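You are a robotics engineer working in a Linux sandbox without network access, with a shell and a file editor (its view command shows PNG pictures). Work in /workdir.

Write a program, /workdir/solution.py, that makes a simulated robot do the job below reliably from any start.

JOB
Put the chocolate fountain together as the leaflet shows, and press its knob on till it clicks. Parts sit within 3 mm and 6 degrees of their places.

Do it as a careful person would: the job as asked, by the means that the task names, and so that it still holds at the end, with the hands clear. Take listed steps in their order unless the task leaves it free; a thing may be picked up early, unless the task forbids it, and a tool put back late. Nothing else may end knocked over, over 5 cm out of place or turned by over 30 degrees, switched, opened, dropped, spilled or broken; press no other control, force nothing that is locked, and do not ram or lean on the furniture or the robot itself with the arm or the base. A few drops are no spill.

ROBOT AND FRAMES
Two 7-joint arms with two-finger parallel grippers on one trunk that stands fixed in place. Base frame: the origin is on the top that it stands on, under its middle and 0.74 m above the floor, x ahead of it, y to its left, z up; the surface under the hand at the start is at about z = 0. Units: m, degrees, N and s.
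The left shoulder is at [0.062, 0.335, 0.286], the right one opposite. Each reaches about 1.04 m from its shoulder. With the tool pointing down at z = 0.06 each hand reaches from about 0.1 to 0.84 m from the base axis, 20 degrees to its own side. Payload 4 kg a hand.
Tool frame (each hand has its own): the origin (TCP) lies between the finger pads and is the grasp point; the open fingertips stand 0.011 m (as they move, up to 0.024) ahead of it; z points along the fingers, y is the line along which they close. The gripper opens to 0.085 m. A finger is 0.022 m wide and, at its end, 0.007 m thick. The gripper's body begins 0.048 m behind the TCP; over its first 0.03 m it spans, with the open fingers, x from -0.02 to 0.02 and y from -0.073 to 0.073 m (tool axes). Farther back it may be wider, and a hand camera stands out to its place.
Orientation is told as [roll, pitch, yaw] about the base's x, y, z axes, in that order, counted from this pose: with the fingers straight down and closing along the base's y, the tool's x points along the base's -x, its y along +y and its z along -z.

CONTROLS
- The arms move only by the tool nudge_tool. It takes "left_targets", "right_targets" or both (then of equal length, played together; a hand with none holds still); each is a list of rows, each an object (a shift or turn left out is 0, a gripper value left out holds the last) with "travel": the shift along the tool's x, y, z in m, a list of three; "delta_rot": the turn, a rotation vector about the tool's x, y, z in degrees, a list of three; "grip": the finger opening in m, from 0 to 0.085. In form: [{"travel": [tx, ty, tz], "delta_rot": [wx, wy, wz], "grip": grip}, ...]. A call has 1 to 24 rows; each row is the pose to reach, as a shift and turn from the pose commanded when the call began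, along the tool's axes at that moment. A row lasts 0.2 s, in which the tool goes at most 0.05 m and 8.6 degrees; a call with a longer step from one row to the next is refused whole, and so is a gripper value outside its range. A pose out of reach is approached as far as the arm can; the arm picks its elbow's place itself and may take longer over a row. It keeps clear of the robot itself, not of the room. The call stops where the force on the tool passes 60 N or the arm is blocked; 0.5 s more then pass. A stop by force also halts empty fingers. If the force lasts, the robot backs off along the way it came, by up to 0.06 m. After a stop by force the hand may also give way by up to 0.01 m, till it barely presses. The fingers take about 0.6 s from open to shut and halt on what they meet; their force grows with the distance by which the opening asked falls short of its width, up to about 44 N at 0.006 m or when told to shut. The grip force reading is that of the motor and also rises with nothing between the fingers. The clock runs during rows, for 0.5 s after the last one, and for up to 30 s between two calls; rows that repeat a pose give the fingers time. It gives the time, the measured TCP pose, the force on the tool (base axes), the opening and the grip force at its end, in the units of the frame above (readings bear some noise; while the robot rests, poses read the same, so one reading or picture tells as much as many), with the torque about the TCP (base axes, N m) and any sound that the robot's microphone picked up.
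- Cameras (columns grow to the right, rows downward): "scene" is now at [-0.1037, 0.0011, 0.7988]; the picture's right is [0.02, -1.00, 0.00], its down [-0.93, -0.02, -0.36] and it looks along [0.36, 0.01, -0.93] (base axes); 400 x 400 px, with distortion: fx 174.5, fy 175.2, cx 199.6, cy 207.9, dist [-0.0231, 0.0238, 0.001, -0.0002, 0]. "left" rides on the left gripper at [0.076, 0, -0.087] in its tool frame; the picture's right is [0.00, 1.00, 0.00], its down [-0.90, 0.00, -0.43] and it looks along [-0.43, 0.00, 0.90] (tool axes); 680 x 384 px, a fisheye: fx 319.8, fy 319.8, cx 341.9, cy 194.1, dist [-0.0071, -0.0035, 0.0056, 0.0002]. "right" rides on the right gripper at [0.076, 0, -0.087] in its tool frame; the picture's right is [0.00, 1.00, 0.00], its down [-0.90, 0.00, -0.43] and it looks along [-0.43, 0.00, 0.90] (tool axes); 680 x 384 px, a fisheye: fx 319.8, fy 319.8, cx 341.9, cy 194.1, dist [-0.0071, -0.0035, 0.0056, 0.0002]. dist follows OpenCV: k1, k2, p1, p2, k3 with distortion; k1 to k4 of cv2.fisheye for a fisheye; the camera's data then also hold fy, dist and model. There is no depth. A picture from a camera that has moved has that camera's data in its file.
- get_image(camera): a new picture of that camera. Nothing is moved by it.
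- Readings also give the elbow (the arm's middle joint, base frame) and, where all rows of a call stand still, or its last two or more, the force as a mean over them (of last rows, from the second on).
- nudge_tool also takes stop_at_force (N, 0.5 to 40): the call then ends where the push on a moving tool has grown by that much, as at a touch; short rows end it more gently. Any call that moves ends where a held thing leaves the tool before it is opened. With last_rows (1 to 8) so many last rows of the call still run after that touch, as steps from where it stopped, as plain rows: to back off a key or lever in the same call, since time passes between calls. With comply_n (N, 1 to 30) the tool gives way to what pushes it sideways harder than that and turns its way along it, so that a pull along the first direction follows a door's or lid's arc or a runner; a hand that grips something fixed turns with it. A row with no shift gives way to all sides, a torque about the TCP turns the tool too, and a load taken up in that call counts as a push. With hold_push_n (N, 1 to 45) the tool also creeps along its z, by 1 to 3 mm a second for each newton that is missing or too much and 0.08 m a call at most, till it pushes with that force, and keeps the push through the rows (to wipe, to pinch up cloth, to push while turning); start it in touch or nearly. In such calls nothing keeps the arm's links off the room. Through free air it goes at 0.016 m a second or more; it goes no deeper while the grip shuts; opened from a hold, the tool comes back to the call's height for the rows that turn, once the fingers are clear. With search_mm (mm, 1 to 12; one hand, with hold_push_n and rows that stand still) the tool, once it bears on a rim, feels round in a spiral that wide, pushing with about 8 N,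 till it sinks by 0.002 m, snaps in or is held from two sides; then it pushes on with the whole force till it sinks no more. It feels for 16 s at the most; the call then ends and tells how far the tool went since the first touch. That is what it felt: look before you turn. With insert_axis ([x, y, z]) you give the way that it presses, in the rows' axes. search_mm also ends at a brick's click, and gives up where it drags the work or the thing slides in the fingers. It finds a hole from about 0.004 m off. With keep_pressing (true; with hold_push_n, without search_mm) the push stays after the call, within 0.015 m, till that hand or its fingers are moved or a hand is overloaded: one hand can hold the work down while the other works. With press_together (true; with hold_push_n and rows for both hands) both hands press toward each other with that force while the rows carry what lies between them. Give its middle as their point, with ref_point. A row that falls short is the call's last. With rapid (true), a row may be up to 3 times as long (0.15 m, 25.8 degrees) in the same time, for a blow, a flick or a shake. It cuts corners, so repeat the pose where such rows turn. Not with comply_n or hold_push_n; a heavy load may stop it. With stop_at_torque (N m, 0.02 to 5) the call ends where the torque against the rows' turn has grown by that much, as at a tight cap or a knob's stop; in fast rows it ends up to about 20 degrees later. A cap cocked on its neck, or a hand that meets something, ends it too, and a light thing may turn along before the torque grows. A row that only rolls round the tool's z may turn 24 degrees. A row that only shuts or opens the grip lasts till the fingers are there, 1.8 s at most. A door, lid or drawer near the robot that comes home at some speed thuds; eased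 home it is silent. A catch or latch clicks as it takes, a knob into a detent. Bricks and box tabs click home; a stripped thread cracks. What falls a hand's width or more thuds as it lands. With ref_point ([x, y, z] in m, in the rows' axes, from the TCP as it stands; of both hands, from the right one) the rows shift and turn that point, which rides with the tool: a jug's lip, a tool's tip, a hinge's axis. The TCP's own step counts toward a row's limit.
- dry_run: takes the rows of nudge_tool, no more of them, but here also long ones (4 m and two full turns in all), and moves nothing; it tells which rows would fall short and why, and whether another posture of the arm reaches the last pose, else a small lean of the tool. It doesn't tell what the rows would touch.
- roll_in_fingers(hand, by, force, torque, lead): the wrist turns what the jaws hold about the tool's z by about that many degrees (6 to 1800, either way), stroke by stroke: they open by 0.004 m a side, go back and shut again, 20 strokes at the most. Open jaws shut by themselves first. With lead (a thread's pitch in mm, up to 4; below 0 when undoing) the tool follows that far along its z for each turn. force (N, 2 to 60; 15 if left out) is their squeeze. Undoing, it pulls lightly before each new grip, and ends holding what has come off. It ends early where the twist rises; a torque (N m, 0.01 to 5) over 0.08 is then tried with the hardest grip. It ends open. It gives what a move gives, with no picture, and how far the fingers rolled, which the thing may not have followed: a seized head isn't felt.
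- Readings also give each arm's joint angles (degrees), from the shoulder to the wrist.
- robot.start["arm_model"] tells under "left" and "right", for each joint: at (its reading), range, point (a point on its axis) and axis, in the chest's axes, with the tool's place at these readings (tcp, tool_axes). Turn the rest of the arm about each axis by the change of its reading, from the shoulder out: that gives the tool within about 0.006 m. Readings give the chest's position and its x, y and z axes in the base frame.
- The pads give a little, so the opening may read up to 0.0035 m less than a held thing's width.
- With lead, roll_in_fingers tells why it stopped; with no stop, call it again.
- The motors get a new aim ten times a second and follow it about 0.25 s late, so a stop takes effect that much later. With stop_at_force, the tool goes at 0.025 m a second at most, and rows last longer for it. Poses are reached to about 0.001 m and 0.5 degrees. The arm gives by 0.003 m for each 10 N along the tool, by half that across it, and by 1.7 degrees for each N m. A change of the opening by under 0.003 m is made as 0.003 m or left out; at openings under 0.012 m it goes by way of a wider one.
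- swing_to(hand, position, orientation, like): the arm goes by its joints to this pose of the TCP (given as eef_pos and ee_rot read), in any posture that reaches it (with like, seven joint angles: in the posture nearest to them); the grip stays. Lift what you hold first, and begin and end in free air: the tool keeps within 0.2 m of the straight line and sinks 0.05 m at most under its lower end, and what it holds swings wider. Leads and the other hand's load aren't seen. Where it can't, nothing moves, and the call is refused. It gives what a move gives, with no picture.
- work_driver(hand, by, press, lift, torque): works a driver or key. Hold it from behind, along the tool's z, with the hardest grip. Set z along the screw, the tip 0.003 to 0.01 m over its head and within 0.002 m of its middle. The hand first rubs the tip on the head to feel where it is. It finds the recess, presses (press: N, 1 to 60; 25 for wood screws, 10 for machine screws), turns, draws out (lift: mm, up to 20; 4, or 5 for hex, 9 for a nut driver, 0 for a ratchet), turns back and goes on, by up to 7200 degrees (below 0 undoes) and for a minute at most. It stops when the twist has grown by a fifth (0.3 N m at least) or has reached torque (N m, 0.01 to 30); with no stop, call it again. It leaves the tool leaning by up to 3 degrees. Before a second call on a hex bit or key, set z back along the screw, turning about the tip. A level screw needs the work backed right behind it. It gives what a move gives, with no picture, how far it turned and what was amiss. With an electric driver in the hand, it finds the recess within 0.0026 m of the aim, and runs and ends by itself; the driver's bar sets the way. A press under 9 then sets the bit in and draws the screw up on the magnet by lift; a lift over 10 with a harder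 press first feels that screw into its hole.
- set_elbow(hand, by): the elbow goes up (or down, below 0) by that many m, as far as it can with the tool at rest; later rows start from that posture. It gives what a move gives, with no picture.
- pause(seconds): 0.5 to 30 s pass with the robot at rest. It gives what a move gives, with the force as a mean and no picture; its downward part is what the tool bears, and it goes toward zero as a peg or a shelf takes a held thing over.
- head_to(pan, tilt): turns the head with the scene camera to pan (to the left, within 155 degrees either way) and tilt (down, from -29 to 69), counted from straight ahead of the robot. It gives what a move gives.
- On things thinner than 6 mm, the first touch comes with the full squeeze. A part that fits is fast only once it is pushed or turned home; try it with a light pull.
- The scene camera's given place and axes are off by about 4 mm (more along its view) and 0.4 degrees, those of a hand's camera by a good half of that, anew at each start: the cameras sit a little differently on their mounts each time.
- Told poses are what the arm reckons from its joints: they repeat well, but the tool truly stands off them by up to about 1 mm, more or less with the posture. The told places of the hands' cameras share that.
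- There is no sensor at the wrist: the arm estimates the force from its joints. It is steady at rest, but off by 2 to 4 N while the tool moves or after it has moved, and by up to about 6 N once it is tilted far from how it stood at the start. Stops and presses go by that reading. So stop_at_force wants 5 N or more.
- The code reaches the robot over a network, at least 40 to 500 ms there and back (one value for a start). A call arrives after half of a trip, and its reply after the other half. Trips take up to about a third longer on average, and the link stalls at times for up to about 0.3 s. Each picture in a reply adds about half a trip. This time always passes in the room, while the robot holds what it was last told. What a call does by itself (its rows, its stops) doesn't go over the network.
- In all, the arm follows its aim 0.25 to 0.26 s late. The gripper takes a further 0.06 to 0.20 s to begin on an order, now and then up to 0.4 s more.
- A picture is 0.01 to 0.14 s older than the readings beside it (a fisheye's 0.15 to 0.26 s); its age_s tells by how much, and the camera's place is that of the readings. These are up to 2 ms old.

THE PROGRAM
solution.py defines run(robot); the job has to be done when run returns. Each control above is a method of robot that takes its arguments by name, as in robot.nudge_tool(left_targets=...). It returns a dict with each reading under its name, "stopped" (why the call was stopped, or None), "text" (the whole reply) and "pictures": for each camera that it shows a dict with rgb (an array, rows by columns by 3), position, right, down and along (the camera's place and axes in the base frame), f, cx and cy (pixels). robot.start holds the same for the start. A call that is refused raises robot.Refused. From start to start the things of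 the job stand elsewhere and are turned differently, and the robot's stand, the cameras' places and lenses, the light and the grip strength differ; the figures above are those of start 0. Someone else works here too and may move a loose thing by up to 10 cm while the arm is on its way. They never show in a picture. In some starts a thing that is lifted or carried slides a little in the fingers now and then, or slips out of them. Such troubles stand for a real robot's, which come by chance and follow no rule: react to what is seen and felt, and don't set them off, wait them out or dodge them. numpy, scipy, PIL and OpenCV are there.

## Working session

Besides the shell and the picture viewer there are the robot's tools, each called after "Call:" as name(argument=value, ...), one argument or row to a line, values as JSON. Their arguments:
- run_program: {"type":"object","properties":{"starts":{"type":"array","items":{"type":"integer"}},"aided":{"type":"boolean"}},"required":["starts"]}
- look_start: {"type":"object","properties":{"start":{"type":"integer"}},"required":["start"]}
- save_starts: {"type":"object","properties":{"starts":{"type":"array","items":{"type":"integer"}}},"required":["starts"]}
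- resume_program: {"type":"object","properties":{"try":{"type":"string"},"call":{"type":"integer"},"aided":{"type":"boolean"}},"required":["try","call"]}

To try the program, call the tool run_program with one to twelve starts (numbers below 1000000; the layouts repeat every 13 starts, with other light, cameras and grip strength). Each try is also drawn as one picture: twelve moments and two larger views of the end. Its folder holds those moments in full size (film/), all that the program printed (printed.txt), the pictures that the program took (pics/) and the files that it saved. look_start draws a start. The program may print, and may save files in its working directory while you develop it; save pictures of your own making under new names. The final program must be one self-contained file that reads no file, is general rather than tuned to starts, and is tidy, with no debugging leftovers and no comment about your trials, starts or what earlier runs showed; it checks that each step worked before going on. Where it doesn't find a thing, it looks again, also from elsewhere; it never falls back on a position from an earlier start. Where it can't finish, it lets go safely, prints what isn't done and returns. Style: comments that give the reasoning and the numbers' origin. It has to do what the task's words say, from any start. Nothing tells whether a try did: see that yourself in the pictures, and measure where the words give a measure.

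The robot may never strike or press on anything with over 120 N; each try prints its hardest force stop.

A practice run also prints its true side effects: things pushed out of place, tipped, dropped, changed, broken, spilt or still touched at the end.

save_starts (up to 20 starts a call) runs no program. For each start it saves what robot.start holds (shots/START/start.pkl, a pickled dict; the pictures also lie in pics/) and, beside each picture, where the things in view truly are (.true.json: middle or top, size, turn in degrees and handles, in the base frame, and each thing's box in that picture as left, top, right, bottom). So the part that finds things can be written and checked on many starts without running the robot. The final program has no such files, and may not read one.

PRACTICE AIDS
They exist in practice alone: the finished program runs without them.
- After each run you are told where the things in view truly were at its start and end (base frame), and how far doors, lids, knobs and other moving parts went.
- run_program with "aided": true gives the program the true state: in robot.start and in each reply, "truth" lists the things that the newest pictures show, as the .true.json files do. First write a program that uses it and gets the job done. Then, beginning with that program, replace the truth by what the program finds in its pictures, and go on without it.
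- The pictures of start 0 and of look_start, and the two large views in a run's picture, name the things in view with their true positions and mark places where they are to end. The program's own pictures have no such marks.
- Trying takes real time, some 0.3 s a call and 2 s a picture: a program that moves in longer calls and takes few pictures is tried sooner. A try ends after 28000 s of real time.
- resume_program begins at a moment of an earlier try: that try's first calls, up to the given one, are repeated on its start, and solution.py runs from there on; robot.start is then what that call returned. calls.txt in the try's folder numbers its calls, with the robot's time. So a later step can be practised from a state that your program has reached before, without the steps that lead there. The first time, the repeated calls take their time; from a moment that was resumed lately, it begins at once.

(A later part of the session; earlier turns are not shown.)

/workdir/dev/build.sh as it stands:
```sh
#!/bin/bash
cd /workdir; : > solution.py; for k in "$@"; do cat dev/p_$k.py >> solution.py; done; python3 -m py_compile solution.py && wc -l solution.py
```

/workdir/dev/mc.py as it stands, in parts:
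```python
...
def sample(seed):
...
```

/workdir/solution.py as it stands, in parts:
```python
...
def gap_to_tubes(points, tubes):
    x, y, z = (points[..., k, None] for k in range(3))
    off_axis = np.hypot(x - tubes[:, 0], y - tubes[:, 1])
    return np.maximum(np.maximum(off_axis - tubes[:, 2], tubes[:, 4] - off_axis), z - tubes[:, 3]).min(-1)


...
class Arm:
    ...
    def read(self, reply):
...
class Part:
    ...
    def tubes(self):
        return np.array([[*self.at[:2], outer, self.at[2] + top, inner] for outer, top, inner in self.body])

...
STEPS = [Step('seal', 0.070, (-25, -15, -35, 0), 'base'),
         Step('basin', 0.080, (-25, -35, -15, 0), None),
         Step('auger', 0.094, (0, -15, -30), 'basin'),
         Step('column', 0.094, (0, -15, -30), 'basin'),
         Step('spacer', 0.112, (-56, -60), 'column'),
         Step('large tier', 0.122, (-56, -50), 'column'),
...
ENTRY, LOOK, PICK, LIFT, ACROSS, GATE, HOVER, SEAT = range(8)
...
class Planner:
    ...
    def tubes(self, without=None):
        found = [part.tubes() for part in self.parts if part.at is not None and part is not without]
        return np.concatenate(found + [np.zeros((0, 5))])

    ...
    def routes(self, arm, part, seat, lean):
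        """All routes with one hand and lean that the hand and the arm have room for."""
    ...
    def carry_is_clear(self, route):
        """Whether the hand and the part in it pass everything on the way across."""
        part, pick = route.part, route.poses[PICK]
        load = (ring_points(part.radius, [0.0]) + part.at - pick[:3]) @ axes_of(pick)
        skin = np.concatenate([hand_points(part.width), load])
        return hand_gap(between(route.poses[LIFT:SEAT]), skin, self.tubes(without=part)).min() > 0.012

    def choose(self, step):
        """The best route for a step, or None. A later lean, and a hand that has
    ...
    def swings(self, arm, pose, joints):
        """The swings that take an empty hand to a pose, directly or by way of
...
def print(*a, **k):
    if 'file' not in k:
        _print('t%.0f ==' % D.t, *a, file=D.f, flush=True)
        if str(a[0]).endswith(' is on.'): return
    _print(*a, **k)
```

```bash
cd /workdir; cat dev/mc.py dev/smoke.py dev/fake.py; ls runs runs/* | head -60
```

```text
# single-step feasibility of the planner for moved (m) and dropped (d) parts
exec(open('dev/fake.py').read().split("if __name__")[0])
import builtins; print=builtins.print; Planner.choose=_choose
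def setup(k,rng):
    class R: start=pickle.load(open('shots/0/start.pkl','rb'))
    job=Job(R); home={k:list(v) for k,v in HOME.items()}
    for p in job.parts: p.at=np.r_[home[p.name].pop(0),0 if p.name=='base' else .01]
    job.parts[0].at[:2]=rng.uniform([.185,-.008],[.225,.028]); W.job=job
    for a in job.arms: a.joints=a.parked
    job.plan.spots=[p.at for p in job.plan.loose() if not p.foot]
    for st in STEPS[:k]:
        c=[p for p in job.plan.loose() if p.name==st.part]; p=c[rng.integers(len(c))]; p.at=job.parts[0].at+st.seat*UP; job.plan.stack.append(p)
    W.true={p:p.at for p in job.parts}
    c=[p for p in job.plan.loose() if p.name==STEPS[k].part]
    return job,c[rng.integers(len(c))]
def sample(seed):
    rng=np.random.default_rng(seed); k=[0,1,4,5,6,7,8,9,10,11][seed%10]; mode='md'[seed//10%2]; job,p=setup(k,rng)
    for _ in range(1000):
        if mode=='m':
            xy=p.at[:2]+rng.uniform(.02,.1)*heading(rng.uniform(0,360))[:2]; ok=on_board(xy,p.radius*.6)
        else:
            xy=p.at[:2]+rng.uniform(0,1)*(job.parts[0].at-p.at)[:2]+rng.normal(0,.025,2); ok=on_board(xy,p.radius*.3) or not on_board(xy,-p.radius*.7)
        if ok and free(p,xy) and gap_to_tubes(np.r_[xy,0],FIXTURES)>p.radius: break
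    p.at=np.r_[xy,.01*on_board(xy,0)]
    if k in (4,6) and mode=='d' and rng.random()<.5:   # the other spacers are used first, so test this one as the last
        job,q=setup(8,rng); q.at=p.at; p=q; k=8
    return job,p,k,mode
if __name__=='__main__':
    n=0
    for seed in (range(int(sys.argv[1]),int(sys.argv[2])) if len(sys.argv)==3 else map(int,sys.argv[1:])):
        job,p,k,mode=sample(seed); t=time.time(); r=job.plan.choose(STEPS[k]); n+=1
        if not r: d=job.plan.detour(STEPS[k]); print(seed,'NONE' if not d else ('detour',d.arm.side,d.goal[:2],d.poses[PICK][3:]),mode,k,p.name,p.at,'base',job.parts[0].at[:2],'%.0fs'%(time.time()-t),flush=True)
    print('done',n)
# runs the built solution.py against a stand-in robot that replays recorded pictures: catches crashes only
import sys,pickle,glob,os,numpy as np
from scipy.spatial.transform import Rotation as Ro
os.makedirs('/tmp/smoke',exist_ok=True); src=open('solution.py').read(); W=os.getcwd(); os.chdir('/tmp/smoke'); G={}; exec(src,G)
S=[pickle.load(open(f,'rb')) for f in sorted(glob.glob(W+'/runs/009_start9/shot_*'))]
class R:
    class Refused(Exception): pass
    start=pickle.load(open(W+'/shots/9/start.pkl','rb')); st=dict(start); n=0; kin={}
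    def out(s,**k): return dict(s.st,**{'stopped':None,'text':'t: 1',**k})
    def put(s,h,p,Rm,q=None):
        a=s.kin[h]; s.st[h+'_eef_pos']=list(p); s.st[h+'_ee_rot']=list(Ro.from_matrix(Rm@G['FINGERS_DOWN']).as_euler('xyz',degrees=True)); a.read(s.out()); a.aim_here()
        s.st[h+'_joint angles']=list(q if q is not None else a.follow(a.joints[None],a.pose[None],6)[0]); a.read(s.out())
    def nudge_tool(s,**k):
        h='left' if 'left_targets' in k else 'right'; a=s.kin[h]; p,Rm=a.position,a.axes; stop=None
        for r in k[h+'_targets']:
            assert np.linalg.norm(r['travel'])<1.3
            if 'grip' in r: s.st[h+'_gripper_width']=max(r['grip'],J.part.width-.001 if J.stage==2 else 0)
            q=p+Rm@r['travel']
            if k.get('stop_at_force') and J.stage>2:
                z=J.poses[7 if J.stage==7 else 2][2]
                if q[2]<z: q[2]=z; stop='force'
            s.put(h,q,Rm@Ro.from_rotvec(r.get('delta_rot',[0,0,0]),degrees=True).as_matrix())
            if stop: return s.out(stopped=stop,text='heard: snap')
        return s.out()
    def swing_to(s,hand,position,orientation,like):
        s.put(hand,position,Ro.from_euler('xyz',orientation,degrees=True).as_matrix()@G['FINGERS_DOWN'],like); return s.out()
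    def pause(s,seconds): return s.out()
    def get_image(s,camera): s.n+=1; return s.out(pictures={camera:S[(s.n-1)%10]},truth=S[(s.n-1)%10]['truth'])
r=R(); r.kin={h:G['Arm'](r,h) for h in('left','right')}
ch=G['Planner'].choose
def choose(s,st):
    global J; J=ch(s,st); return J
G['Planner'].choose=choose
of=G['offset']
G['offset']=lambda *a,**k:(of(*a,**k),np.array([.001,0,0]))[1]
G['run'](r); print('calls ok',r.n)
# kinematic stand-in for the robot: tests the Job's logic and the planner with moved / dropped parts
import pickle,time,sys,os
exec(''.join(open('dev/p_%s.py'%k).read() for k in ('head','motion','parts','plan','view','job')))
np.set_printoptions(suppress=True,linewidth=200,precision=3)
HOME={'base':[(.2,.01)],'basin':[(.235,.352)],'large tier':[(.283,-.188)],'middle tier':[(.295,-.318)],'small tier':[(.227,-.39)],'crown':[(.155,-.353)],'seal':[(.155,.197)],
      'spacer':[(.155,-.153),(.155,-.219),(.155,-.285)],'column':[(.23,.197)],'auger':[(.305,.197)],'knob':[(.21,-.288)]}
class W: pass
def trial(seed,verbose=False):
    rng=np.random.default_rng(seed)
    class R: start=pickle.load(open('shots/%d/start.pkl'%(seed%13),'rb'))
    job=Job(R); home={k:list(v) for k,v in HOME.items()}
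    W.true={p:np.r_[home[p.name].pop(0),0 if p.name=='base' else .01] for p in job.parts}
    W.true[job.parts[0]][:2]=rng.uniform([.185,-.008],[.225,.028])
    W.job=job; W.held=None; W.route=None; W.notes=[]; W.worst=1
    W.move_at=rng.choice([0,1,4,5,6,7,8,9,10,11]); W.slip_at=rng.integers(12) if rng.random()<.7 else -1; W.rng=rng
    job.do(); job.park()
def on_board(xy,r):
    return (abs(xy[0]-.235)<.115-r and abs(xy[1]+.278)<.155-r) or (abs(xy[0]-.235)<.115-r and abs(xy[1]-.302)<.14-r)
def free(p,xy):
    return all(np.hypot(*(xy-a[:2]))>p.radius+q.radius+.004 for q,a in W.true.items() if q is not p and (q not in W.job.plan.stack or q.name in('base','basin')))
def f_move(s,goal,step=.04,grip=None,**o):
    goal=goal.copy(); way=goal-s.pose; way[3]=(way[3]+180)%360-180; ok=True; r=W.route
    if grip is not None: s.width=grip
    k=len(W.job.plan.stack)-1
    if o.get('stop_at_force') and W.held:
        z=r.poses[SEAT if r.stage==SEAT else PICK][2]
        if goal[2]<z: way[2]=z-s.pose[2]; ok=False; s.clicked=True
    if W.held and k==W.slip_at and r.stage==ACROSS:
        W.slip_at=-1; f=W.rng.uniform(.2,.8); p=W.held
        for _ in range(100):
            xy=(s.pose+way*f*W.rng.uniform(.3,1))[:2]+W.rng.normal(0,.025,2)
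            if free(p,xy) and (on_board(xy,p.radius*.5) or not on_board(xy,-p.radius)) and xy[0]>.12 and p.height<.1: W.true[p]=np.r_[xy,.01*on_board(xy,0)]; W.notes.append(('slip',p.name,W.true[p])); break
        way*=f; W.held=None; s.width=p.grip; ok=False
    q=s.joints[None]
    for pose in between(np.stack([s.pose,s.pose+way])): q=s.follow(q,pose[None])
    s.joints=q[0]; s.aim_at(s.pose+way); s.position,s.axes=s.aim_position,s.aim_axes
    if r and r.stage==PICK and k==W.move_at:
        W.move_at=-1; p=r.part
        for _ in range(200):
            xy=W.true[p][:2]+W.rng.uniform(.02,.1)*heading(W.rng.uniform(0,360))[:2]
            if free(p,xy) and on_board(xy,p.radius*.8): W.true[p]=np.r_[xy,.01]; W.notes.append(('moved',p.name,W.true[p])); break
    return ok
def f_grip(s,w):
    p=W.route.part
    if w<p.width: W.held=p; s.width=p.width-.001
    else: W.held=None; s.width=w
def f_swing(s,pose,joints):
    s.joints=joints; s.aim_at(pose); s.position,s.axes=s.aim_position,s.aim_axes; return True
Arm.move,Arm.grip,Arm.swing,Arm.look=f_move,f_grip,f_swing,lambda s:None
class View:
    def __init__(s,a,p): s.told_position=np.zeros(3)
    def without(s,b): return s
def offset(views,marks,expected):
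    if W.route.stage>PICK: return np.zeros(3)
    d=W.true[W.route.part]-expected
    return d if np.linalg.norm(d)<.007 else None
def search(views,part,levels,others,slack):
    W.notes+=[('views',len(views))]*(part.name=='knob' and len(views)<10)
    return (np.r_[W.true[W.job.parts[0]][:2],levels[0]] if len(levels)==1 else W.true[part].copy()),.5
def calibrate(*a): pass
_choose=Planner.choose
def choose(s,step):
    W.route=_choose(s,step)
    if W.route: W.worst=min(W.worst,W.route.merit) if W.worst!=1 else W.route.merit
    return W.route
Planner.choose=choose
_print=print
def print(*a):
    if not a[0].endswith('is on.') and 'no longer' not in a[0] and 'slipped' not in a[0]: W.notes.append(a[0][4:30])
if __name__=='__main__':
  for seed in range(int(sys.argv[1]),int(sys.argv[2])):
    t=time.time()
    try: trial(seed); res='ok'
    except Stuck as e: res='STUCK %s'%e
    _print(seed,res,'worst merit %.2f'%W.worst,W.notes,'%.0fs'%(time.time()-t),flush=True)
runs:
002_start0
003_start0
004_start0
005_start0
006_start1
007_start0
007_start2
007_start3
007_start8
008_start10
008_start11
008_start12
008_start13
008_start14
008_start15
008_start16
008_start4
008_start5
008_start6
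008_start7
008_start9
009_start0
009_start10
009_start11
009_start12
009_start13
009_start16
009_start2
009_start3
009_start5
009_start7
009_start8
009_start9
010_start0
010_start11
010_start12
010_start16
010_start2
010_start7
010_start8
010_start9

runs/002_start0:
calls.txt
film
film.png
pics
printed.txt
solution.py

runs/003_start0:
calls.txt
film
film.png
pics
printed.txt
shot_Lb0.pkl
shot_Lb1.pkl
shot_Lb2.pkl
```

```bash
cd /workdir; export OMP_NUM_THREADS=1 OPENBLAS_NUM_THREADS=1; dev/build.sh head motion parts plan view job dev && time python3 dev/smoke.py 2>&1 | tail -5
```

```text
1182 solution.py
calls ok 68
real	0m48.584s
user	0m44.723s
sys	0m3.777s
```

```bash
cd /workdir; cp solution.py dev/sol_011.py; cat > dev/mc3.py <<'EOF'
# why does the detour fail?
exec(open('dev/mc.py').read().split("if __name__")[0])
for seed in map(int,sys.argv[1:]):
    job,p,k,mode=sample(seed); pl=job.plan; print('==',seed,p.name,p.at,'step',k)
    place=p.at; others=pl.tubes(without=p); n=0
    for spot in sorted(pl.spots,key=lambda s:np.linalg.norm(s-place)):
        p.at=spot; ok=gap_to_tubes(spot,others)>p.radius+.008; suits=ok and pl.choose(STEPS[k]); p.at=place
        if not suits: continue
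        out=[]
        for lean in (0,-15,15,-30,30,-45,-60):
            for arm in job.arms:
                rs=sorted(pl.routes(arm,p,spot,lean),key=lambda r:-r.merit)[:30]
                if rs:
                    c=[r for r in rs if pl.carry_is_clear(r)]; s=[r for r in c[:5] if pl.swings(arm,r.poses[ENTRY],r.joints)]
                    out.append('%s%d:%d/%d/%d'%(arm.side[0],lean,len(rs),len(c),len(s)))
        print('  spot',spot[:2],out,flush=True); n+=1
        if n>=3: break
EOF
export OMP_NUM_THREADS=1 OPENBLAS_NUM_THREADS=1; nohup python3 dev/mc3.py 140 160 100 34 56 76 114 132 232 18 > /tmp/mc3.txt 2>&1 &
```

```text
(no output)
```

Call:
run_program(
  starts=[17,18,19,20,21,22,23,24,25,26,27,28],
  aided=true,
)

```text
start 17: the program ran to its end; ended at 570 s after 339 calls; force stops 0; side effects: none; picture: runs/011_start17/film.png
truly, at the start (base frame, m): chocolate fountain base middle [0.219, 0.023, 0.056], turned -93.0 degrees; orange seal ring middle [0.155, 0.197, 0.015], turned -90.0 degrees; fountain basin middle [0.235, 0.352, 0.026], turned -90.0 degrees; auger middle [0.305, 0.197, 0.105], turned -90.0 degrees; fountain column middle [0.23, 0.197, 0.095], turned -90.0 degrees; spacer ring middle [0.155, -0.153, 0.021], turned -90.0 degrees; large tier middle [0.283, -0.188, 0.028], turned -90.0 degrees; spacer ring middle [0.155, -0.219, 0.021], turned -90.0 degrees; middle tier middle [0.295, -0.318, 0.028], turned -90.0 degrees; spacer ring middle [0.155, -0.285, 0.021], turned -90.0 degrees; small tier middle [0.227, -0.39, 0.028], turned -90.0 degrees; fountain crown middle [0.155, -0.353, 0.024], turned -90.0 degrees; auger knob middle [0.21, -0.288, 0.022], turned -90.0 degrees; leaflet middle [0.537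, -0.011, 0.133], turned -94.0 degrees; checked napkin middle [0.498, -0.354, 0.022], its own corners [[0.587, -0.297, 0.001], [0.525, -0.405, 0.001], [0.519, -0.43, 0.001], [0.391, -0.235, 0.001]], 26% lying open; tiers board middle [0.235, -0.278, 0.005], turned -90.0 degrees
truly, at the end (base frame, m): chocolate fountain base middle [0.219, 0.023, 0.056], turned -93.0 degrees; fountain basin middle [0.219, 0.023, 0.096], turned 160.0 degrees; auger middle [0.219, 0.023, 0.189], turned -91.0 degrees; fountain column middle [0.218, 0.024, 0.179], turned -89.0 degrees; spacer ring middle [0.219, 0.024, 0.169], turned -129.0 degrees; large tier middle [0.218, 0.024, 0.14], turned -100.0 degrees; spacer ring middle [0.218, 0.024, 0.123], turned -110.0 degrees; middle tier middle [0.219, 0.024, 0.186], turned -109.0 degrees; spacer ring middle [0.218, 0.024, 0.215], turned 160.0 degrees; small tier middle [0.219, 0.024, 0.232], turned -160.0 degrees; fountain crown middle [0.218, 0.024, 0.264], turned -140.0 degrees; auger knob middle [0.219, 0.023, 0.284], turned -141.0 degrees; basin board middle [0.235, 0.302, 0.018], turned -90.0 degrees; tiers board middle [0.235, -0.278, 0.005], turned -90.0 degrees; yellow t-shirt middle [0.513, 0.391, 0.032], its own corners (two of the hem, then the upper outer ends) [[0.434, 0.387, 0.001], [0.506, 0.395, 0.001], [0.562, 0.293, 0.001], [0.459, 0.468, 0.001]], the middle of its top edge [0.597, 0.369, 0.005], 21% lying open; checked napkin middle [0.498, -0.354, 0.022], its own corners [[0.587, -0.297, 0.001], [0.525, -0.405, 0.001], [0.519, -0.43, 0.001], [0.391, -0.235, 0.001]], 26% lying open

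start 18: the program ran to its end; ended at 553 s after 340 calls; force stops 0; side effects: none; picture: runs/011_start18/film.png
truly, at the start (base frame, m): chocolate fountain base middle [0.19, 0.012, 0.056], turned -103.0 degrees; orange seal ring middle [0.155, 0.197, 0.015], turned -90.0 degrees; fountain basin middle [0.235, 0.352, 0.026], turned -90.0 degrees; auger middle [0.305, 0.197, 0.105], turned -90.0 degrees; fountain column middle [0.23, 0.197, 0.095], turned -90.0 degrees; spacer ring middle [0.155, -0.153, 0.021], turned -90.0 degrees; large tier middle [0.283, -0.188, 0.028], turned -90.0 degrees; spacer ring middle [0.155, -0.219, 0.021], turned -90.0 degrees; middle tier middle [0.295, -0.318, 0.028], turned -90.0 degrees; spacer ring middle [0.155, -0.285, 0.021], turned -90.0 degrees; small tier middle [0.227, -0.39, 0.028], turned -90.0 degrees; fountain crown middle [0.155, -0.353, 0.024], turned -90.0 degrees; auger knob middle [0.21, -0.288, 0.022], turned -90.0 degrees; leaflet middle [0.543, -0.007, 0.133], turned -90.0 degrees; tiers board middle [0.235, -0.278, 0.005], turned -90.0 degrees; checked napkin middle [0.498, -0.354, 0.022], its own corners [[0.587, -0.297, 0.001], [0.525, -0.405, 0.001], [0.519, -0.43, 0.001], [0.391, -0.235, 0.001]], 26% lying open
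truly, at the end (base frame, m): chocolate fountain base middle [0.19, 0.012, 0.056], turned -103.0 degrees; fountain basin middle [0.19, 0.013, 0.096], turned -110.0 degrees; auger middle [0.19, 0.012, 0.189], turned -90.0 degrees; fountain column middle [0.19, 0.014, 0.179], turned -90.0 degrees; spacer ring middle [0.189, 0.014, 0.169], turned -120.0 degrees; large tier middle [0.189, 0.014, 0.14], turned -90.0 degrees; spacer ring middle [0.189, 0.014, 0.123], turned -100.0 degrees; middle tier middle [0.19, 0.015, 0.186], turned -110.0 degrees; spacer ring middle [0.19, 0.014, 0.215], turned 171.0 degrees; small tier middle [0.19, 0.015, 0.232], turned -160.0 degrees; fountain crown middle [0.189, 0.015, 0.264], turned -130.0 degrees; auger knob middle [0.19, 0.012, 0.284], turned -131.0 degrees; basin board middle [0.235, 0.302, 0.018], turned -90.0 degrees; tiers board middle [0.235, -0.278, 0.005], turned -90.0 degrees; yellow t-shirt middle [0.513, 0.391, 0.032], its own corners (two of the hem, then the upper outer ends) [[0.434, 0.387, 0.001], [0.506, 0.395, 0.001], [0.562, 0.293, 0.001], [0.459, 0.468, 0.001]], the middle of its top edge [0.597, 0.369, 0.005], 21% lying open; checked napkin middle [0.498, -0.354, 0.022], its own corners [[0.587, -0.297, 0.001], [0.525, -0.405, 0.001], [0.519, -0.43, 0.001], [0.391, -0.235, 0.001]], 26% lying open

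start 19: the program ran to its end; ended at 455 s after 206 calls; force stops 0; side effects: none; picture: runs/011_start19/film.png
truly, at the start (base frame, m): chocolate fountain base middle [0.201, 0.015, 0.056], turned -85.0 degrees; orange seal ring middle [0.155, 0.197, 0.015], turned -90.0 degrees; fountain basin middle [0.235, 0.352, 0.026], turned -90.0 degrees; auger middle [0.305, 0.197, 0.105], turned -90.0 degrees; fountain column middle [0.23, 0.197, 0.095], turned -90.0 degrees; spacer ring middle [0.155, -0.153, 0.021], turned -90.0 degrees; large tier middle [0.283, -0.188, 0.028], turned -90.0 degrees; spacer ring middle [0.155, -0.219, 0.021], turned -90.0 degrees; middle tier middle [0.295, -0.318, 0.028], turned -90.0 degrees; spacer ring middle [0.155, -0.285, 0.021], turned -90.0 degrees; small tier middle [0.227, -0.39, 0.028], turned -90.0 degrees; fountain crown middle [0.155, -0.353, 0.024], turned -90.0 degrees; auger knob middle [0.21, -0.288, 0.022], turned -90.0 degrees; leaflet middle [0.532, 0.022, 0.133], turned -88.0 degrees; checked napkin middle [0.498, -0.354, 0.022], its own corners [[0.587, -0.297, 0.001], [0.525, -0.405, 0.001], [0.519, -0.43, 0.001], [0.391, -0.235, 0.001]], 26% lying open; tiers board middle [0.235, -0.278, 0.005], turned -90.0 degrees
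truly, at the end (base frame, m): chocolate fountain base middle [0.201, 0.015, 0.056], turned -85.0 degrees; orange seal ring middle [0.203, 0.235, 0.015], turned -89.0 degrees; fountain basin middle [0.235, 0.352, 0.026], turned -90.0 degrees; auger middle [0.305, 0.197, 0.105], turned -90.0 degrees; fountain column middle [0.23, 0.197, 0.095], turned -90.0 degrees; spacer ring middle [0.155, -0.153, 0.021], turned -90.0 degrees; large tier middle [0.283, -0.188, 0.028], turned -90.0 degrees; spacer ring middle [0.155, -0.219, 0.021], turned -90.0 degrees; middle tier middle [0.295, -0.318, 0.028], turned -90.0 degrees; spacer ring middle [0.155, -0.285, 0.021], turned -90.0 degrees; small tier middle [0.227, -0.39, 0.028], turned -90.0 degrees; fountain crown middle [0.155, -0.353, 0.024], turned -90.0 degrees; auger knob middle [0.21, -0.288, 0.022], turned -90.0 degrees; basin board middle [0.235, 0.302, 0.018], turned -90.0 degrees; tiers board middle [0.235, -0.278, 0.005], turned -90.0 degrees; yellow t-shirt middle [0.513, 0.391, 0.032], its own corners (two of the hem, then the upper outer ends) [[0.434, 0.387, 0.001], [0.506, 0.395, 0.001], [0.562, 0.293, 0.001], [0.459, 0.468, 0.001]], the middle of its top edge [0.597, 0.369, 0.005], 21% lying open
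The seal is no longer where it was.
The seal is out of sight or of reach.
The seal is out of sight or of reach.
The seal is out of sight or of reach.
The seal is out of sight or of reach.
The seal is out of sight or of reach.
Stopped, since the seal would not go on. Still to be put on: seal, basin, auger, column, spacer, large tier, spacer, middle tier, spacer, small tier, crown, knob.

start 20: the program ran to its end; ended at 637 s after 340 calls; force stops 0; side effects: none; picture: runs/011_start20/film.png
truly, at the start (base frame, m): chocolate fountain base middle [0.204, 0.018, 0.056], turned -113.0 degrees; orange seal ring middle [0.155, 0.197, 0.015], turned -90.0 degrees; fountain basin middle [0.235, 0.352, 0.026], turned -90.0 degrees; auger middle [0.305, 0.197, 0.105], turned -90.0 degrees; fountain column middle [0.23, 0.197, 0.095], turned -90.0 degrees; spacer ring middle [0.155, -0.153, 0.021], turned -90.0 degrees; large tier middle [0.283, -0.188, 0.028], turned -90.0 degrees; spacer ring middle [0.155, -0.219, 0.021], turned -90.0 degrees; middle tier middle [0.295, -0.318, 0.028], turned -90.0 degrees; spacer ring middle [0.155, -0.285, 0.021], turned -90.0 degrees; small tier middle [0.227, -0.39, 0.028], turned -90.0 degrees; fountain crown middle [0.155, -0.353, 0.024], turned -90.0 degrees; auger knob middle [0.21, -0.288, 0.022], turned -90.0 degrees; leaflet middle [0.525, 0.016, 0.133], turned -90.0 degrees; checked napkin middle [0.498, -0.354, 0.022], its own corners [[0.587, -0.297, 0.001], [0.525, -0.405, 0.001], [0.519, -0.43, 0.001], [0.391, -0.235, 0.001]], 26% lying open; tiers board middle [0.235, -0.278, 0.005], turned -90.0 degrees
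truly, at the end (base frame, m): chocolate fountain base middle [0.204, 0.018, 0.056], turned -113.0 degrees; fountain basin middle [0.204, 0.018, 0.096], turned 160.0 degrees; auger middle [0.204, 0.018, 0.189], turned -92.0 degrees; fountain column middle [0.204, 0.018, 0.179], turned -90.0 degrees; spacer ring middle [0.204, 0.019, 0.169], turned -120.0 degrees; large tier middle [0.204, 0.019, 0.14], turned -90.0 degrees; spacer ring middle [0.203, 0.019, 0.123], turned -99.0 degrees; middle tier middle [0.204, 0.019, 0.186], turned -110.0 degrees; spacer ring middle [0.204, 0.019, 0.215], turned 170.0 degrees; small tier middle [0.204, 0.019, 0.232], turned -150.0 degrees; fountain crown middle [0.204, 0.018, 0.264], turned -130.0 degrees; auger knob middle [0.204, 0.018, 0.284], turned -152.0 degrees; basin board middle [0.235, 0.302, 0.018], turned -90.0 degrees; tiers board middle [0.235, -0.278, 0.005], turned -90.0 degrees; yellow t-shirt middle [0.513, 0.391, 0.032], its own corners (two of the hem, then the upper outer ends) [[0.434, 0.387, 0.001], [0.506, 0.395, 0.001], [0.562, 0.293, 0.001], [0.459, 0.468, 0.001]], the middle of its top edge [0.597, 0.369, 0.005], 21% lying open; checked napkin middle [0.498, -0.354, 0.022], its own corners [[0.587, -0.297, 0.001], [0.525, -0.405, 0.001], [0.519, -0.43, 0.001], [0.391, -0.235, 0.001]], 26% lying open

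start 21: the program ran to its end; ended at 524 s after 340 calls; force stops 0; side effects: none; picture: runs/011_start21/film.png
truly, at the start (base frame, m): chocolate fountain base middle [0.185, 0.001, 0.056], turned -73.0 degrees; orange seal ring middle [0.155, 0.197, 0.015], turned -90.0 degrees; fountain basin middle [0.235, 0.352, 0.026], turned -90.0 degrees; auger middle [0.305, 0.197, 0.105], turned -90.0 degrees; fountain column middle [0.23, 0.197, 0.095], turned -90.0 degrees; spacer ring middle [0.155, -0.153, 0.021], turned -90.0 degrees; large tier middle [0.283, -0.188, 0.028], turned -90.0 degrees; spacer ring middle [0.155, -0.219, 0.021], turned -90.0 degrees; middle tier middle [0.295, -0.318, 0.028], turned -90.0 degrees; spacer ring middle [0.155, -0.285, 0.021], turned -90.0 degrees; small tier middle [0.227, -0.39, 0.028], turned -90.0 degrees; fountain crown middle [0.155, -0.353, 0.024], turned -90.0 degrees; auger knob middle [0.21, -0.288, 0.022], turned -90.0 degrees; leaflet middle [0.523, 0.031, 0.133], turned -87.0 degrees; checked napkin middle [0.498, -0.354, 0.022], its own corners [[0.587, -0.297, 0.001], [0.525, -0.405, 0.001], [0.519, -0.43, 0.001], [0.391, -0.235, 0.001]], 26% lying open; tiers board middle [0.235, -0.278, 0.005], turned -90.0 degrees
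truly, at the end (base frame, m): chocolate fountain base middle [0.185, 0.001, 0.056], turned -73.0 degrees; fountain basin middle [0.185, 0.001, 0.096], turned -90.0 degrees; auger middle [0.185, 0.002, 0.189], turned -90.0 degrees; fountain column middle [0.184, 0.001, 0.179], turned -91.0 degrees; spacer ring middle [0.184, 0.001, 0.169], turned -120.0 degrees; large tier middle [0.184, 0.001, 0.14], turned -90.0 degrees; spacer ring middle [0.185, 0.001, 0.123], turned -100.0 degrees; middle tier middle [0.185, 0.001, 0.186], turned -100.0 degrees; spacer ring middle [0.184, 0.002, 0.215], turned 170.0 degrees; small tier middle [0.184, 0.001, 0.232], turned -150.0 degrees; fountain crown middle [0.184, 0.001, 0.264], turned -130.0 degrees; auger knob middle [0.185, 0.002, 0.284], turned -131.0 degrees; basin board middle [0.235, 0.302, 0.018], turned -90.0 degrees; tiers board middle [0.235, -0.278, 0.005], turned -90.0 degrees; yellow t-shirt middle [0.513, 0.391, 0.032], its own corners (two of the hem, then the upper outer ends) [[0.434, 0.387, 0.001], [0.506, 0.395, 0.001], [0.562, 0.293, 0.001], [0.459, 0.468, 0.001]], the middle of its top edge [0.597, 0.369, 0.005], 21% lying open; checked napkin middle [0.498, -0.354, 0.022], its own corners [[0.587, -0.297, 0.001], [0.525, -0.405, 0.001], [0.519, -0.43, 0.001], [0.391, -0.235, 0.001]], 26% lying open

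start 22: the program ran to its end; ended at 622 s after 340 calls; force stops 0; side effects: none; picture: runs/011_start22/film.png
truly, at the start (base frame, m): chocolate fountain base middle [0.211, 0.002, 0.056], turned -83.0 degrees; orange seal ring middle [0.155, 0.197, 0.015], turned -90.0 degrees; fountain basin middle [0.235, 0.352, 0.026], turned -90.0 degrees; auger middle [0.305, 0.197, 0.105], turned -90.0 degrees; fountain column middle [0.23, 0.197, 0.095], turned -90.0 degrees; spacer ring middle [0.155, -0.153, 0.021], turned -90.0 degrees; large tier middle [0.283, -0.188, 0.028], turned -90.0 degrees; spacer ring middle [0.155, -0.219, 0.021], turned -90.0 degrees; middle tier middle [0.295, -0.318, 0.028], turned -90.0 degrees; spacer ring middle [0.155, -0.285, 0.021], turned -90.0 degrees; small tier middle [0.227, -0.39, 0.028], turned -90.0 degrees; fountain crown middle [0.155, -0.353, 0.024], turned -90.0 degrees; auger knob middle [0.21, -0.288, 0.022], turned -90.0 degrees; leaflet middle [0.521, 0.035, 0.133], turned -94.0 degrees; checked napkin middle [0.498, -0.354, 0.022], its own corners [[0.587, -0.297, 0.001], [0.525, -0.405, 0.001], [0.519, -0.43, 0.001], [0.391, -0.235, 0.001]], 26% lying open; tiers board middle [0.235, -0.278, 0.005], turned -90.0 degrees
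truly, at the end (base frame, m): chocolate fountain base middle [0.211, 0.002, 0.056], turned -83.0 degrees; fountain basin middle [0.211, 0.002, 0.096], turned -100.0 degrees; auger middle [0.211, 0.002, 0.189], turned -90.0 degrees; fountain column middle [0.21, 0.002, 0.179], turned -89.0 degrees; spacer ring middle [0.21, 0.003, 0.169], turned -110.0 degrees; large tier middle [0.21, 0.003, 0.14], turned -90.0 degrees; spacer ring middle [0.21, 0.003, 0.123], turned -110.0 degrees; middle tier middle [0.21, 0.003, 0.186], turned -110.0 degrees; spacer ring middle [0.21, 0.003, 0.215], turned 160.0 degrees; small tier middle [0.211, 0.003, 0.232], turned -150.0 degrees; fountain crown middle [0.21, 0.003, 0.264], turned -140.0 degrees; auger knob middle [0.211, 0.002, 0.284], turned -142.0 degrees; basin board middle [0.235, 0.302, 0.018], turned -90.0 degrees; tiers board middle [0.235, -0.278, 0.005], turned -90.0 degrees; yellow t-shirt middle [0.513, 0.391, 0.032], its own corners (two of the hem, then the upper outer ends) [[0.434, 0.387, 0.001], [0.506, 0.395, 0.001], [0.562, 0.293, 0.001], [0.459, 0.468, 0.001]], the middle of its top edge [0.597, 0.369, 0.005], 21% lying open; checked napkin middle [0.498, -0.354, 0.022], its own corners [[0.587, -0.297, 0.001], [0.525, -0.405, 0.001], [0.519, -0.43, 0.001], [0.391, -0.235, 0.001]], 26% lying open

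start 23: the program ran to its end; ended at 958 s after 578 calls; force stops 0; side effects: none; picture: runs/011_start23/film.png
truly, at the start (base frame, m): chocolate fountain base middle [0.191, -0.003, 0.056], turned -77.0 degrees; orange seal ring middle [0.155, 0.197, 0.015], turned -90.0 degrees; fountain basin middle [0.235, 0.352, 0.026], turned -90.0 degrees; auger middle [0.305, 0.197, 0.105], turned -90.0 degrees; fountain column middle [0.23, 0.197, 0.095], turned -90.0 degrees; spacer ring middle [0.155, -0.153, 0.021], turned -90.0 degrees; large tier middle [0.283, -0.188, 0.028], turned -90.0 degrees; spacer ring middle [0.155, -0.219, 0.021], turned -90.0 degrees; middle tier middle [0.295, -0.318, 0.028], turned -90.0 degrees; spacer ring middle [0.155, -0.285, 0.021], turned -90.0 degrees; small tier middle [0.227, -0.39, 0.028], turned -90.0 degrees; fountain crown middle [0.155, -0.353, 0.024], turned -90.0 degrees; auger knob middle [0.21, -0.288, 0.022], turned -90.0 degrees; leaflet middle [0.547, -0.015, 0.133], turned -88.0 degrees; tiers board middle [0.235, -0.278, 0.005], turned -90.0 degrees; checked napkin middle [0.498, -0.354, 0.022], its own corners [[0.587, -0.297, 0.001], [0.525, -0.405, 0.001], [0.519, -0.43, 0.001], [0.391, -0.235, 0.001]], 26% lying open
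truly, at the end (base frame, m): chocolate fountain base middle [0.191, -0.003, 0.056], turned -77.0 degrees; fountain basin middle [0.19, -0.002, 0.096], turned -90.0 degrees; auger middle [0.191, -0.003, 0.189], turned -87.0 degrees; fountain column middle [0.19, -0.002, 0.179], turned -86.0 degrees; spacer ring middle [0.19, -0.003, 0.169], turned -117.0 degrees; large tier middle [0.189, -0.003, 0.14], turned -90.0 degrees; spacer ring middle [0.19, -0.002, 0.123], turned -100.0 degrees; middle tier middle [0.19, -0.002, 0.186], turned -100.0 degrees; spacer ring middle [0.189, -0.003, 0.215], turned 170.0 degrees; small tier middle [0.19, -0.002, 0.232], turned -150.0 degrees; fountain crown middle [0.189, -0.002, 0.264], turned -133.0 degrees; auger knob middle [0.191, -0.003, 0.284], turned -131.0 degrees; basin board middle [0.235, 0.302, 0.018], turned -90.0 degrees; tiers board middle [0.235, -0.278, 0.005], turned -90.0 degrees; yellow t-shirt middle [0.513, 0.391, 0.032], its own corners (two of the hem, then the upper outer ends) [[0.434, 0.387, 0.001], [0.506, 0.395, 0.001], [0.562, 0.293, 0.001], [0.459, 0.468, 0.001]], the middle of its top edge [0.597, 0.369, 0.005], 21% lying open; checked napkin middle [0.498, -0.354, 0.022], its own corners [[0.587, -0.297, 0.001], [0.525, -0.405, 0.001], [0.519, -0.43, 0.001], [0.391, -0.235, 0.001]], 26% lying open
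The column is no longer where it was.
The column is no longer where it was.
The column would not go home.
The column is no longer where it was.
The column is no longer where it was.

start 24: the program ran to its end; ended at 903 s after 552 calls; force stops 0; side effects: none; picture: runs/011_start24/film.png
truly, at the start (base frame, m): chocolate fountain base middle [0.218, 0.014, 0.056], turned -92.0 degrees; orange seal ring middle [0.155, 0.197, 0.015], turned -90.0 degrees; fountain basin middle [0.235, 0.352, 0.026], turned -90.0 degrees; auger middle [0.305, 0.197, 0.105], turned -90.0 degrees; fountain column middle [0.23, 0.197, 0.095], turned -90.0 degrees; spacer ring middle [0.155, -0.153, 0.021], turned -90.0 degrees; large tier middle [0.283, -0.188, 0.028], turned -90.0 degrees; spacer ring middle [0.155, -0.219, 0.021], turned -90.0 degrees; middle tier middle [0.295, -0.318, 0.028], turned -90.0 degrees; spacer ring middle [0.155, -0.285, 0.021], turned -90.0 degrees; small tier middle [0.227, -0.39, 0.028], turned -90.0 degrees; fountain crown middle [0.155, -0.353, 0.024], turned -90.0 degrees; auger knob middle [0.21, -0.288, 0.022], turned -90.0 degrees; leaflet middle [0.523, 0.023, 0.133], turned -87.0 degrees; tiers board middle [0.235, -0.278, 0.005], turned -90.0 degrees; checked napkin middle [0.498, -0.354, 0.022], its own corners [[0.587, -0.297, 0.001], [0.525, -0.405, 0.001], [0.519, -0.43, 0.001], [0.391, -0.235, 0.001]], 26% lying open
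truly, at the end (base frame, m): chocolate fountain base middle [0.218, 0.014, 0.056], turned -92.0 degrees; fountain basin middle [0.217, 0.014, 0.096], turned -70.0 degrees; auger middle [0.218, 0.014, 0.189], turned -84.0 degrees; fountain column middle [0.217, 0.015, 0.179], turned -86.0 degrees; large tier middle [0.217, 0.016, 0.14], turned -100.0 degrees; middle tier middle [0.217, 0.016, 0.186], turned -110.0 degrees; spacer ring middle [0.217, 0.016, 0.215], turned 160.0 degrees; small tier middle [0.217, 0.016, 0.232], turned -158.0 degrees; fountain crown middle [0.218, 0.015, 0.264], turned -140.0 degrees; auger knob middle [0.218, 0.014, 0.284], turned -145.0 degrees; basin board middle [0.235, 0.302, 0.018], turned -90.0 degrees; tiers board middle [0.235, -0.278, 0.005], turned -90.0 degrees; yellow t-shirt middle [0.513, 0.391, 0.032], its own corners (two of the hem, then the upper outer ends) [[0.434, 0.387, 0.001], [0.506, 0.395, 0.001], [0.562, 0.293, 0.001], [0.459, 0.468, 0.001]], the middle of its top edge [0.597, 0.369, 0.005], 21% lying open; checked napkin middle [0.498, -0.354, 0.022], its own corners [[0.587, -0.297, 0.001], [0.525, -0.405, 0.001], [0.519, -0.43, 0.001], [0.391, -0.235, 0.001]], 26% lying open
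The seal slipped out of the fingers.
The basin is no longer where it was.
The column is no longer where it was.
The column is no longer where it was.
The small tier slipped out of the fingers.

start 25: the program ran to its end; ended at 462 s after 206 calls; force stops 0; side effects: none; picture: runs/011_start25/film.png
truly, at the start (base frame, m): chocolate fountain base middle [0.186, 0.019, 0.056], turned -90.0 degrees; orange seal ring middle [0.155, 0.197, 0.015], turned -90.0 degrees; fountain basin middle [0.235, 0.352, 0.026], turned -90.0 degrees; auger middle [0.305, 0.197, 0.105], turned -90.0 degrees; fountain column middle [0.23, 0.197, 0.095], turned -90.0 degrees; spacer ring middle [0.155, -0.153, 0.021], turned -90.0 degrees; large tier middle [0.283, -0.188, 0.028], turned -90.0 degrees; spacer ring middle [0.155, -0.219, 0.021], turned -90.0 degrees; middle tier middle [0.295, -0.318, 0.028], turned -90.0 degrees; spacer ring middle [0.155, -0.285, 0.021], turned -90.0 degrees; small tier middle [0.227, -0.39, 0.028], turned -90.0 degrees; fountain crown middle [0.155, -0.353, 0.024], turned -90.0 degrees; auger knob middle [0.21, -0.288, 0.022], turned -90.0 degrees; leaflet middle [0.538, 0.023, 0.133], turned -84.0 degrees; tiers board middle [0.235, -0.278, 0.005], turned -90.0 degrees; checked napkin middle [0.498, -0.354, 0.022], its own corners [[0.587, -0.297, 0.001], [0.525, -0.405, 0.001], [0.519, -0.43, 0.001], [0.391, -0.235, 0.001]], 26% lying open
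truly, at the end (base frame, m): chocolate fountain base middle [0.186, 0.019, 0.056], turned -90.0 degrees; orange seal ring middle [0.168, 0.258, 0.015], turned -96.0 degrees; fountain basin middle [0.235, 0.352, 0.026], turned -90.0 degrees; auger middle [0.305, 0.197, 0.105], turned -90.0 degrees; fountain column middle [0.23, 0.197, 0.095], turned -90.0 degrees; spacer ring middle [0.155, -0.153, 0.021], turned -90.0 degrees; large tier middle [0.283, -0.188, 0.028], turned -90.0 degrees; spacer ring middle [0.155, -0.219, 0.021], turned -90.0 degrees; middle tier middle [0.295, -0.318, 0.028], turned -90.0 degrees; spacer ring middle [0.155, -0.285, 0.021], turned -90.0 degrees; small tier middle [0.227, -0.39, 0.028], turned -90.0 degrees; fountain crown middle [0.155, -0.353, 0.024], turned -90.0 degrees; auger knob middle [0.21, -0.288, 0.022], turned -90.0 degrees; basin board middle [0.235, 0.302, 0.018], turned -90.0 degrees; tiers board middle [0.235, -0.278, 0.005], turned -90.0 degrees; yellow t-shirt middle [0.513, 0.391, 0.032], its own corners (two of the hem, then the upper outer ends) [[0.434, 0.387, 0.001], [0.506, 0.395, 0.001], [0.562, 0.293, 0.001], [0.459, 0.468, 0.001]], the middle of its top edge [0.597, 0.369, 0.005], 21% lying open
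The seal is no longer where it was.
The seal is out of sight or of reach.
The seal is out of sight or of reach.
The seal is out of sight or of reach.
The seal is out of sight or of reach.
The seal is out of sight or of reach.
Stopped, since the seal would not go on. Still to be put on: seal, basin, auger, column, spacer, large tier, spacer, middle tier, spacer, small tier, crown, knob.

start 26: the program ran to its end; ended at 635 s after 340 calls; force stops 0; side effects: none; picture: runs/011_start26/film.png
truly, at the start (base frame, m): chocolate fountain base middle [0.225, 0.023, 0.056], turned -108.0 degrees; orange seal ring middle [0.155, 0.197, 0.015], turned -90.0 degrees; fountain basin middle [0.235, 0.352, 0.026], turned -90.0 degrees; auger middle [0.305, 0.197, 0.105], turned -90.0 degrees; fountain column middle [0.23, 0.197, 0.095], turned -90.0 degrees; spacer ring middle [0.155, -0.153, 0.021], turned -90.0 degrees; large tier middle [0.283, -0.188, 0.028], turned -90.0 degrees; spacer ring middle [0.155, -0.219, 0.021], turned -90.0 degrees; middle tier middle [0.295, -0.318, 0.028], turned -90.0 degrees; spacer ring middle [0.155, -0.285, 0.021], turned -90.0 degrees; small tier middle [0.227, -0.39, 0.028], turned -90.0 degrees; fountain crown middle [0.155, -0.353, 0.024], turned -90.0 degrees; auger knob middle [0.21, -0.288, 0.022], turned -90.0 degrees; leaflet middle [0.526, 0.033, 0.133], turned -84.0 degrees; tiers board middle [0.235, -0.278, 0.005], turned -90.0 degrees; checked napkin middle [0.498, -0.354, 0.022], its own corners [[0.587, -0.297, 0.001], [0.525, -0.405, 0.001], [0.519, -0.43, 0.001], [0.391, -0.235, 0.001]], 26% lying open
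truly, at the end (base frame, m): chocolate fountain base middle [0.225, 0.023, 0.056], turned -108.0 degrees; fountain basin middle [0.225, 0.024, 0.096], turned 170.0 degrees; auger middle [0.224, 0.023, 0.189], turned -90.0 degrees; fountain column middle [0.225, 0.024, 0.179], turned -90.0 degrees; spacer ring middle [0.225, 0.025, 0.169], turned -130.0 degrees; large tier middle [0.224, 0.025, 0.14], turned -100.0 degrees; spacer ring middle [0.225, 0.025, 0.123], turned -110.0 degrees; middle tier middle [0.225, 0.025, 0.186], turned -110.0 degrees; spacer ring middle [0.225, 0.025, 0.215], turned 160.0 degrees; small tier middle [0.225, 0.025, 0.232], turned -160.0 degrees; fountain crown middle [0.225, 0.025, 0.264], turned -140.0 degrees; auger knob middle [0.224, 0.023, 0.284], turned -130.0 degrees; basin board middle [0.235, 0.302, 0.018], turned -90.0 degrees; tiers board middle [0.235, -0.278, 0.005], turned -90.0 degrees; yellow t-shirt middle [0.513, 0.391, 0.032], its own corners (two of the hem, then the upper outer ends) [[0.434, 0.387, 0.001], [0.506, 0.395, 0.001], [0.562, 0.293, 0.001], [0.459, 0.468, 0.001]], the middle of its top edge [0.597, 0.369, 0.005], 21% lying open; checked napkin middle [0.498, -0.354, 0.022], its own corners [[0.587, -0.297, 0.001], [0.525, -0.405, 0.001], [0.519, -0.43, 0.001], [0.391, -0.235, 0.001]], 26% lying open

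start 27: the program ran to its end; ended at 636 s after 340 calls; force stops 0; side effects: none; picture: runs/011_start27/film.png
truly, at the start (base frame, m): chocolate fountain base middle [0.204, -0.008, 0.056], turned -105.0 degrees; orange seal ring middle [0.155, 0.197, 0.015], turned -90.0 degrees; fountain basin middle [0.235, 0.352, 0.026], turned -90.0 degrees; auger middle [0.305, 0.197, 0.105], turned -90.0 degrees; fountain column middle [0.23, 0.197, 0.095], turned -90.0 degrees; spacer ring middle [0.155, -0.153, 0.021], turned -90.0 degrees; large tier middle [0.283, -0.188, 0.028], turned -90.0 degrees; spacer ring middle [0.155, -0.219, 0.021], turned -90.0 degrees; middle tier middle [0.295, -0.318, 0.028], turned -90.0 degrees; spacer ring middle [0.155, -0.285, 0.021], turned -90.0 degrees; small tier middle [0.227, -0.39, 0.028], turned -90.0 degrees; fountain crown middle [0.155, -0.353, 0.024], turned -90.0 degrees; auger knob middle [0.21, -0.288, 0.022], turned -90.0 degrees; leaflet middle [0.526, 0.029, 0.133], turned -87.0 degrees; tiers board middle [0.235, -0.278, 0.005], turned -90.0 degrees; checked napkin middle [0.498, -0.354, 0.022], its own corners [[0.587, -0.297, 0.001], [0.525, -0.405, 0.001], [0.519, -0.43, 0.001], [0.391, -0.235, 0.001]], 26% lying open
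truly, at the end (base frame, m): chocolate fountain base middle [0.204, -0.008, 0.056], turned -105.0 degrees; fountain basin middle [0.203, -0.009, 0.096], turned -80.0 degrees; auger middle [0.203, -0.009, 0.189], turned -91.0 degrees; fountain column middle [0.203, -0.008, 0.179], turned -91.0 degrees; spacer ring middle [0.202, -0.007, 0.169], turned -110.0 degrees; large tier middle [0.202, -0.007, 0.14], turned -90.0 degrees; spacer ring middle [0.202, -0.007, 0.123], turned -110.0 degrees; middle tier middle [0.202, -0.007, 0.186], turned -109.0 degrees; spacer ring middle [0.203, -0.008, 0.215], turned 170.0 degrees; small tier middle [0.202, -0.008, 0.232], turned -150.0 degrees; fountain crown middle [0.203, -0.008, 0.264], turned -120.0 degrees; auger knob middle [0.203, -0.009, 0.284], turned -120.0 degrees; basin board middle [0.235, 0.302, 0.018], turned -90.0 degrees; tiers board middle [0.235, -0.278, 0.005], turned -90.0 degrees; yellow t-shirt middle [0.513, 0.391, 0.032], its own corners (two of the hem, then the upper outer ends) [[0.434, 0.387, 0.001], [0.506, 0.395, 0.001], [0.562, 0.293, 0.001], [0.459, 0.468, 0.001]], the middle of its top edge [0.597, 0.369, 0.005], 21% lying open; checked napkin middle [0.498, -0.354, 0.022], its own corners [[0.587, -0.297, 0.001], [0.525, -0.405, 0.001], [0.519, -0.43, 0.001], [0.391, -0.235, 0.001]], 26% lying open

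start 28: the program ran to its end; ended at 613 s after 340 calls; force stops 0; side effects: none; picture: runs/011_start28/film.png
truly, at the start (base frame, m): chocolate fountain base middle [0.217, 0.015, 0.056], turned -113.0 degrees; orange seal ring middle [0.155, 0.197, 0.015], turned -90.0 degrees; fountain basin middle [0.235, 0.352, 0.026], turned -90.0 degrees; auger middle [0.305, 0.197, 0.105], turned -90.0 degrees; fountain column middle [0.23, 0.197, 0.095], turned -90.0 degrees; spacer ring middle [0.155, -0.153, 0.021], turned -90.0 degrees; large tier middle [0.283, -0.188, 0.028], turned -90.0 degrees; spacer ring middle [0.155, -0.219, 0.021], turned -90.0 degrees; middle tier middle [0.295, -0.318, 0.028], turned -90.0 degrees; spacer ring middle [0.155, -0.285, 0.021], turned -90.0 degrees; small tier middle [0.227, -0.39, 0.028], turned -90.0 degrees; fountain crown middle [0.155, -0.353, 0.024], turned -90.0 degrees; auger knob middle [0.21, -0.288, 0.022], turned -90.0 degrees; leaflet middle [0.553, -0.003, 0.133], turned -89.0 degrees; tiers board middle [0.235, -0.278, 0.005], turned -90.0 degrees; checked napkin middle [0.498, -0.354, 0.022], its own corners [[0.587, -0.297, 0.001], [0.525, -0.405, 0.001], [0.519, -0.43, 0.001], [0.391, -0.235, 0.001]], 26% lying open
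truly, at the end (base frame, m): chocolate fountain base middle [0.217, 0.015, 0.056], turned -113.0 degrees; fountain basin middle [0.217, 0.015, 0.096], turned 170.0 degrees; auger middle [0.216, 0.015, 0.189], turned -88.0 degrees; fountain column middle [0.216, 0.016, 0.179], turned -89.0 degrees; spacer ring middle [0.216, 0.016, 0.169], turned -121.0 degrees; large tier middle [0.216, 0.016, 0.14], turned -90.0 degrees; spacer ring middle [0.216, 0.016, 0.123], turned -110.0 degrees; middle tier middle [0.216, 0.017, 0.186], turned -110.0 degrees; spacer ring middle [0.215, 0.017, 0.215], turned 160.0 degrees; small tier middle [0.215, 0.017, 0.232], turned -160.0 degrees; fountain crown middle [0.216, 0.017, 0.264], turned -140.0 degrees; auger knob middle [0.216, 0.015, 0.284], turned -130.0 degrees; basin board middle [0.235, 0.302, 0.018], turned -90.0 degrees; tiers board middle [0.235, -0.278, 0.005], turned -90.0 degrees; yellow t-shirt middle [0.513, 0.391, 0.032], its own corners (two of the hem, then the upper outer ends) [[0.434, 0.387, 0.001], [0.506, 0.395, 0.001], [0.562, 0.293, 0.001], [0.459, 0.468, 0.001]], the middle of its top edge [0.597, 0.369, 0.005], 21% lying open; checked napkin middle [0.498, -0.354, 0.022], its own corners [[0.587, -0.297, 0.001], [0.525, -0.405, 0.001], [0.519, -0.43, 0.001], [0.391, -0.235, 0.001]], 26% lying open
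```

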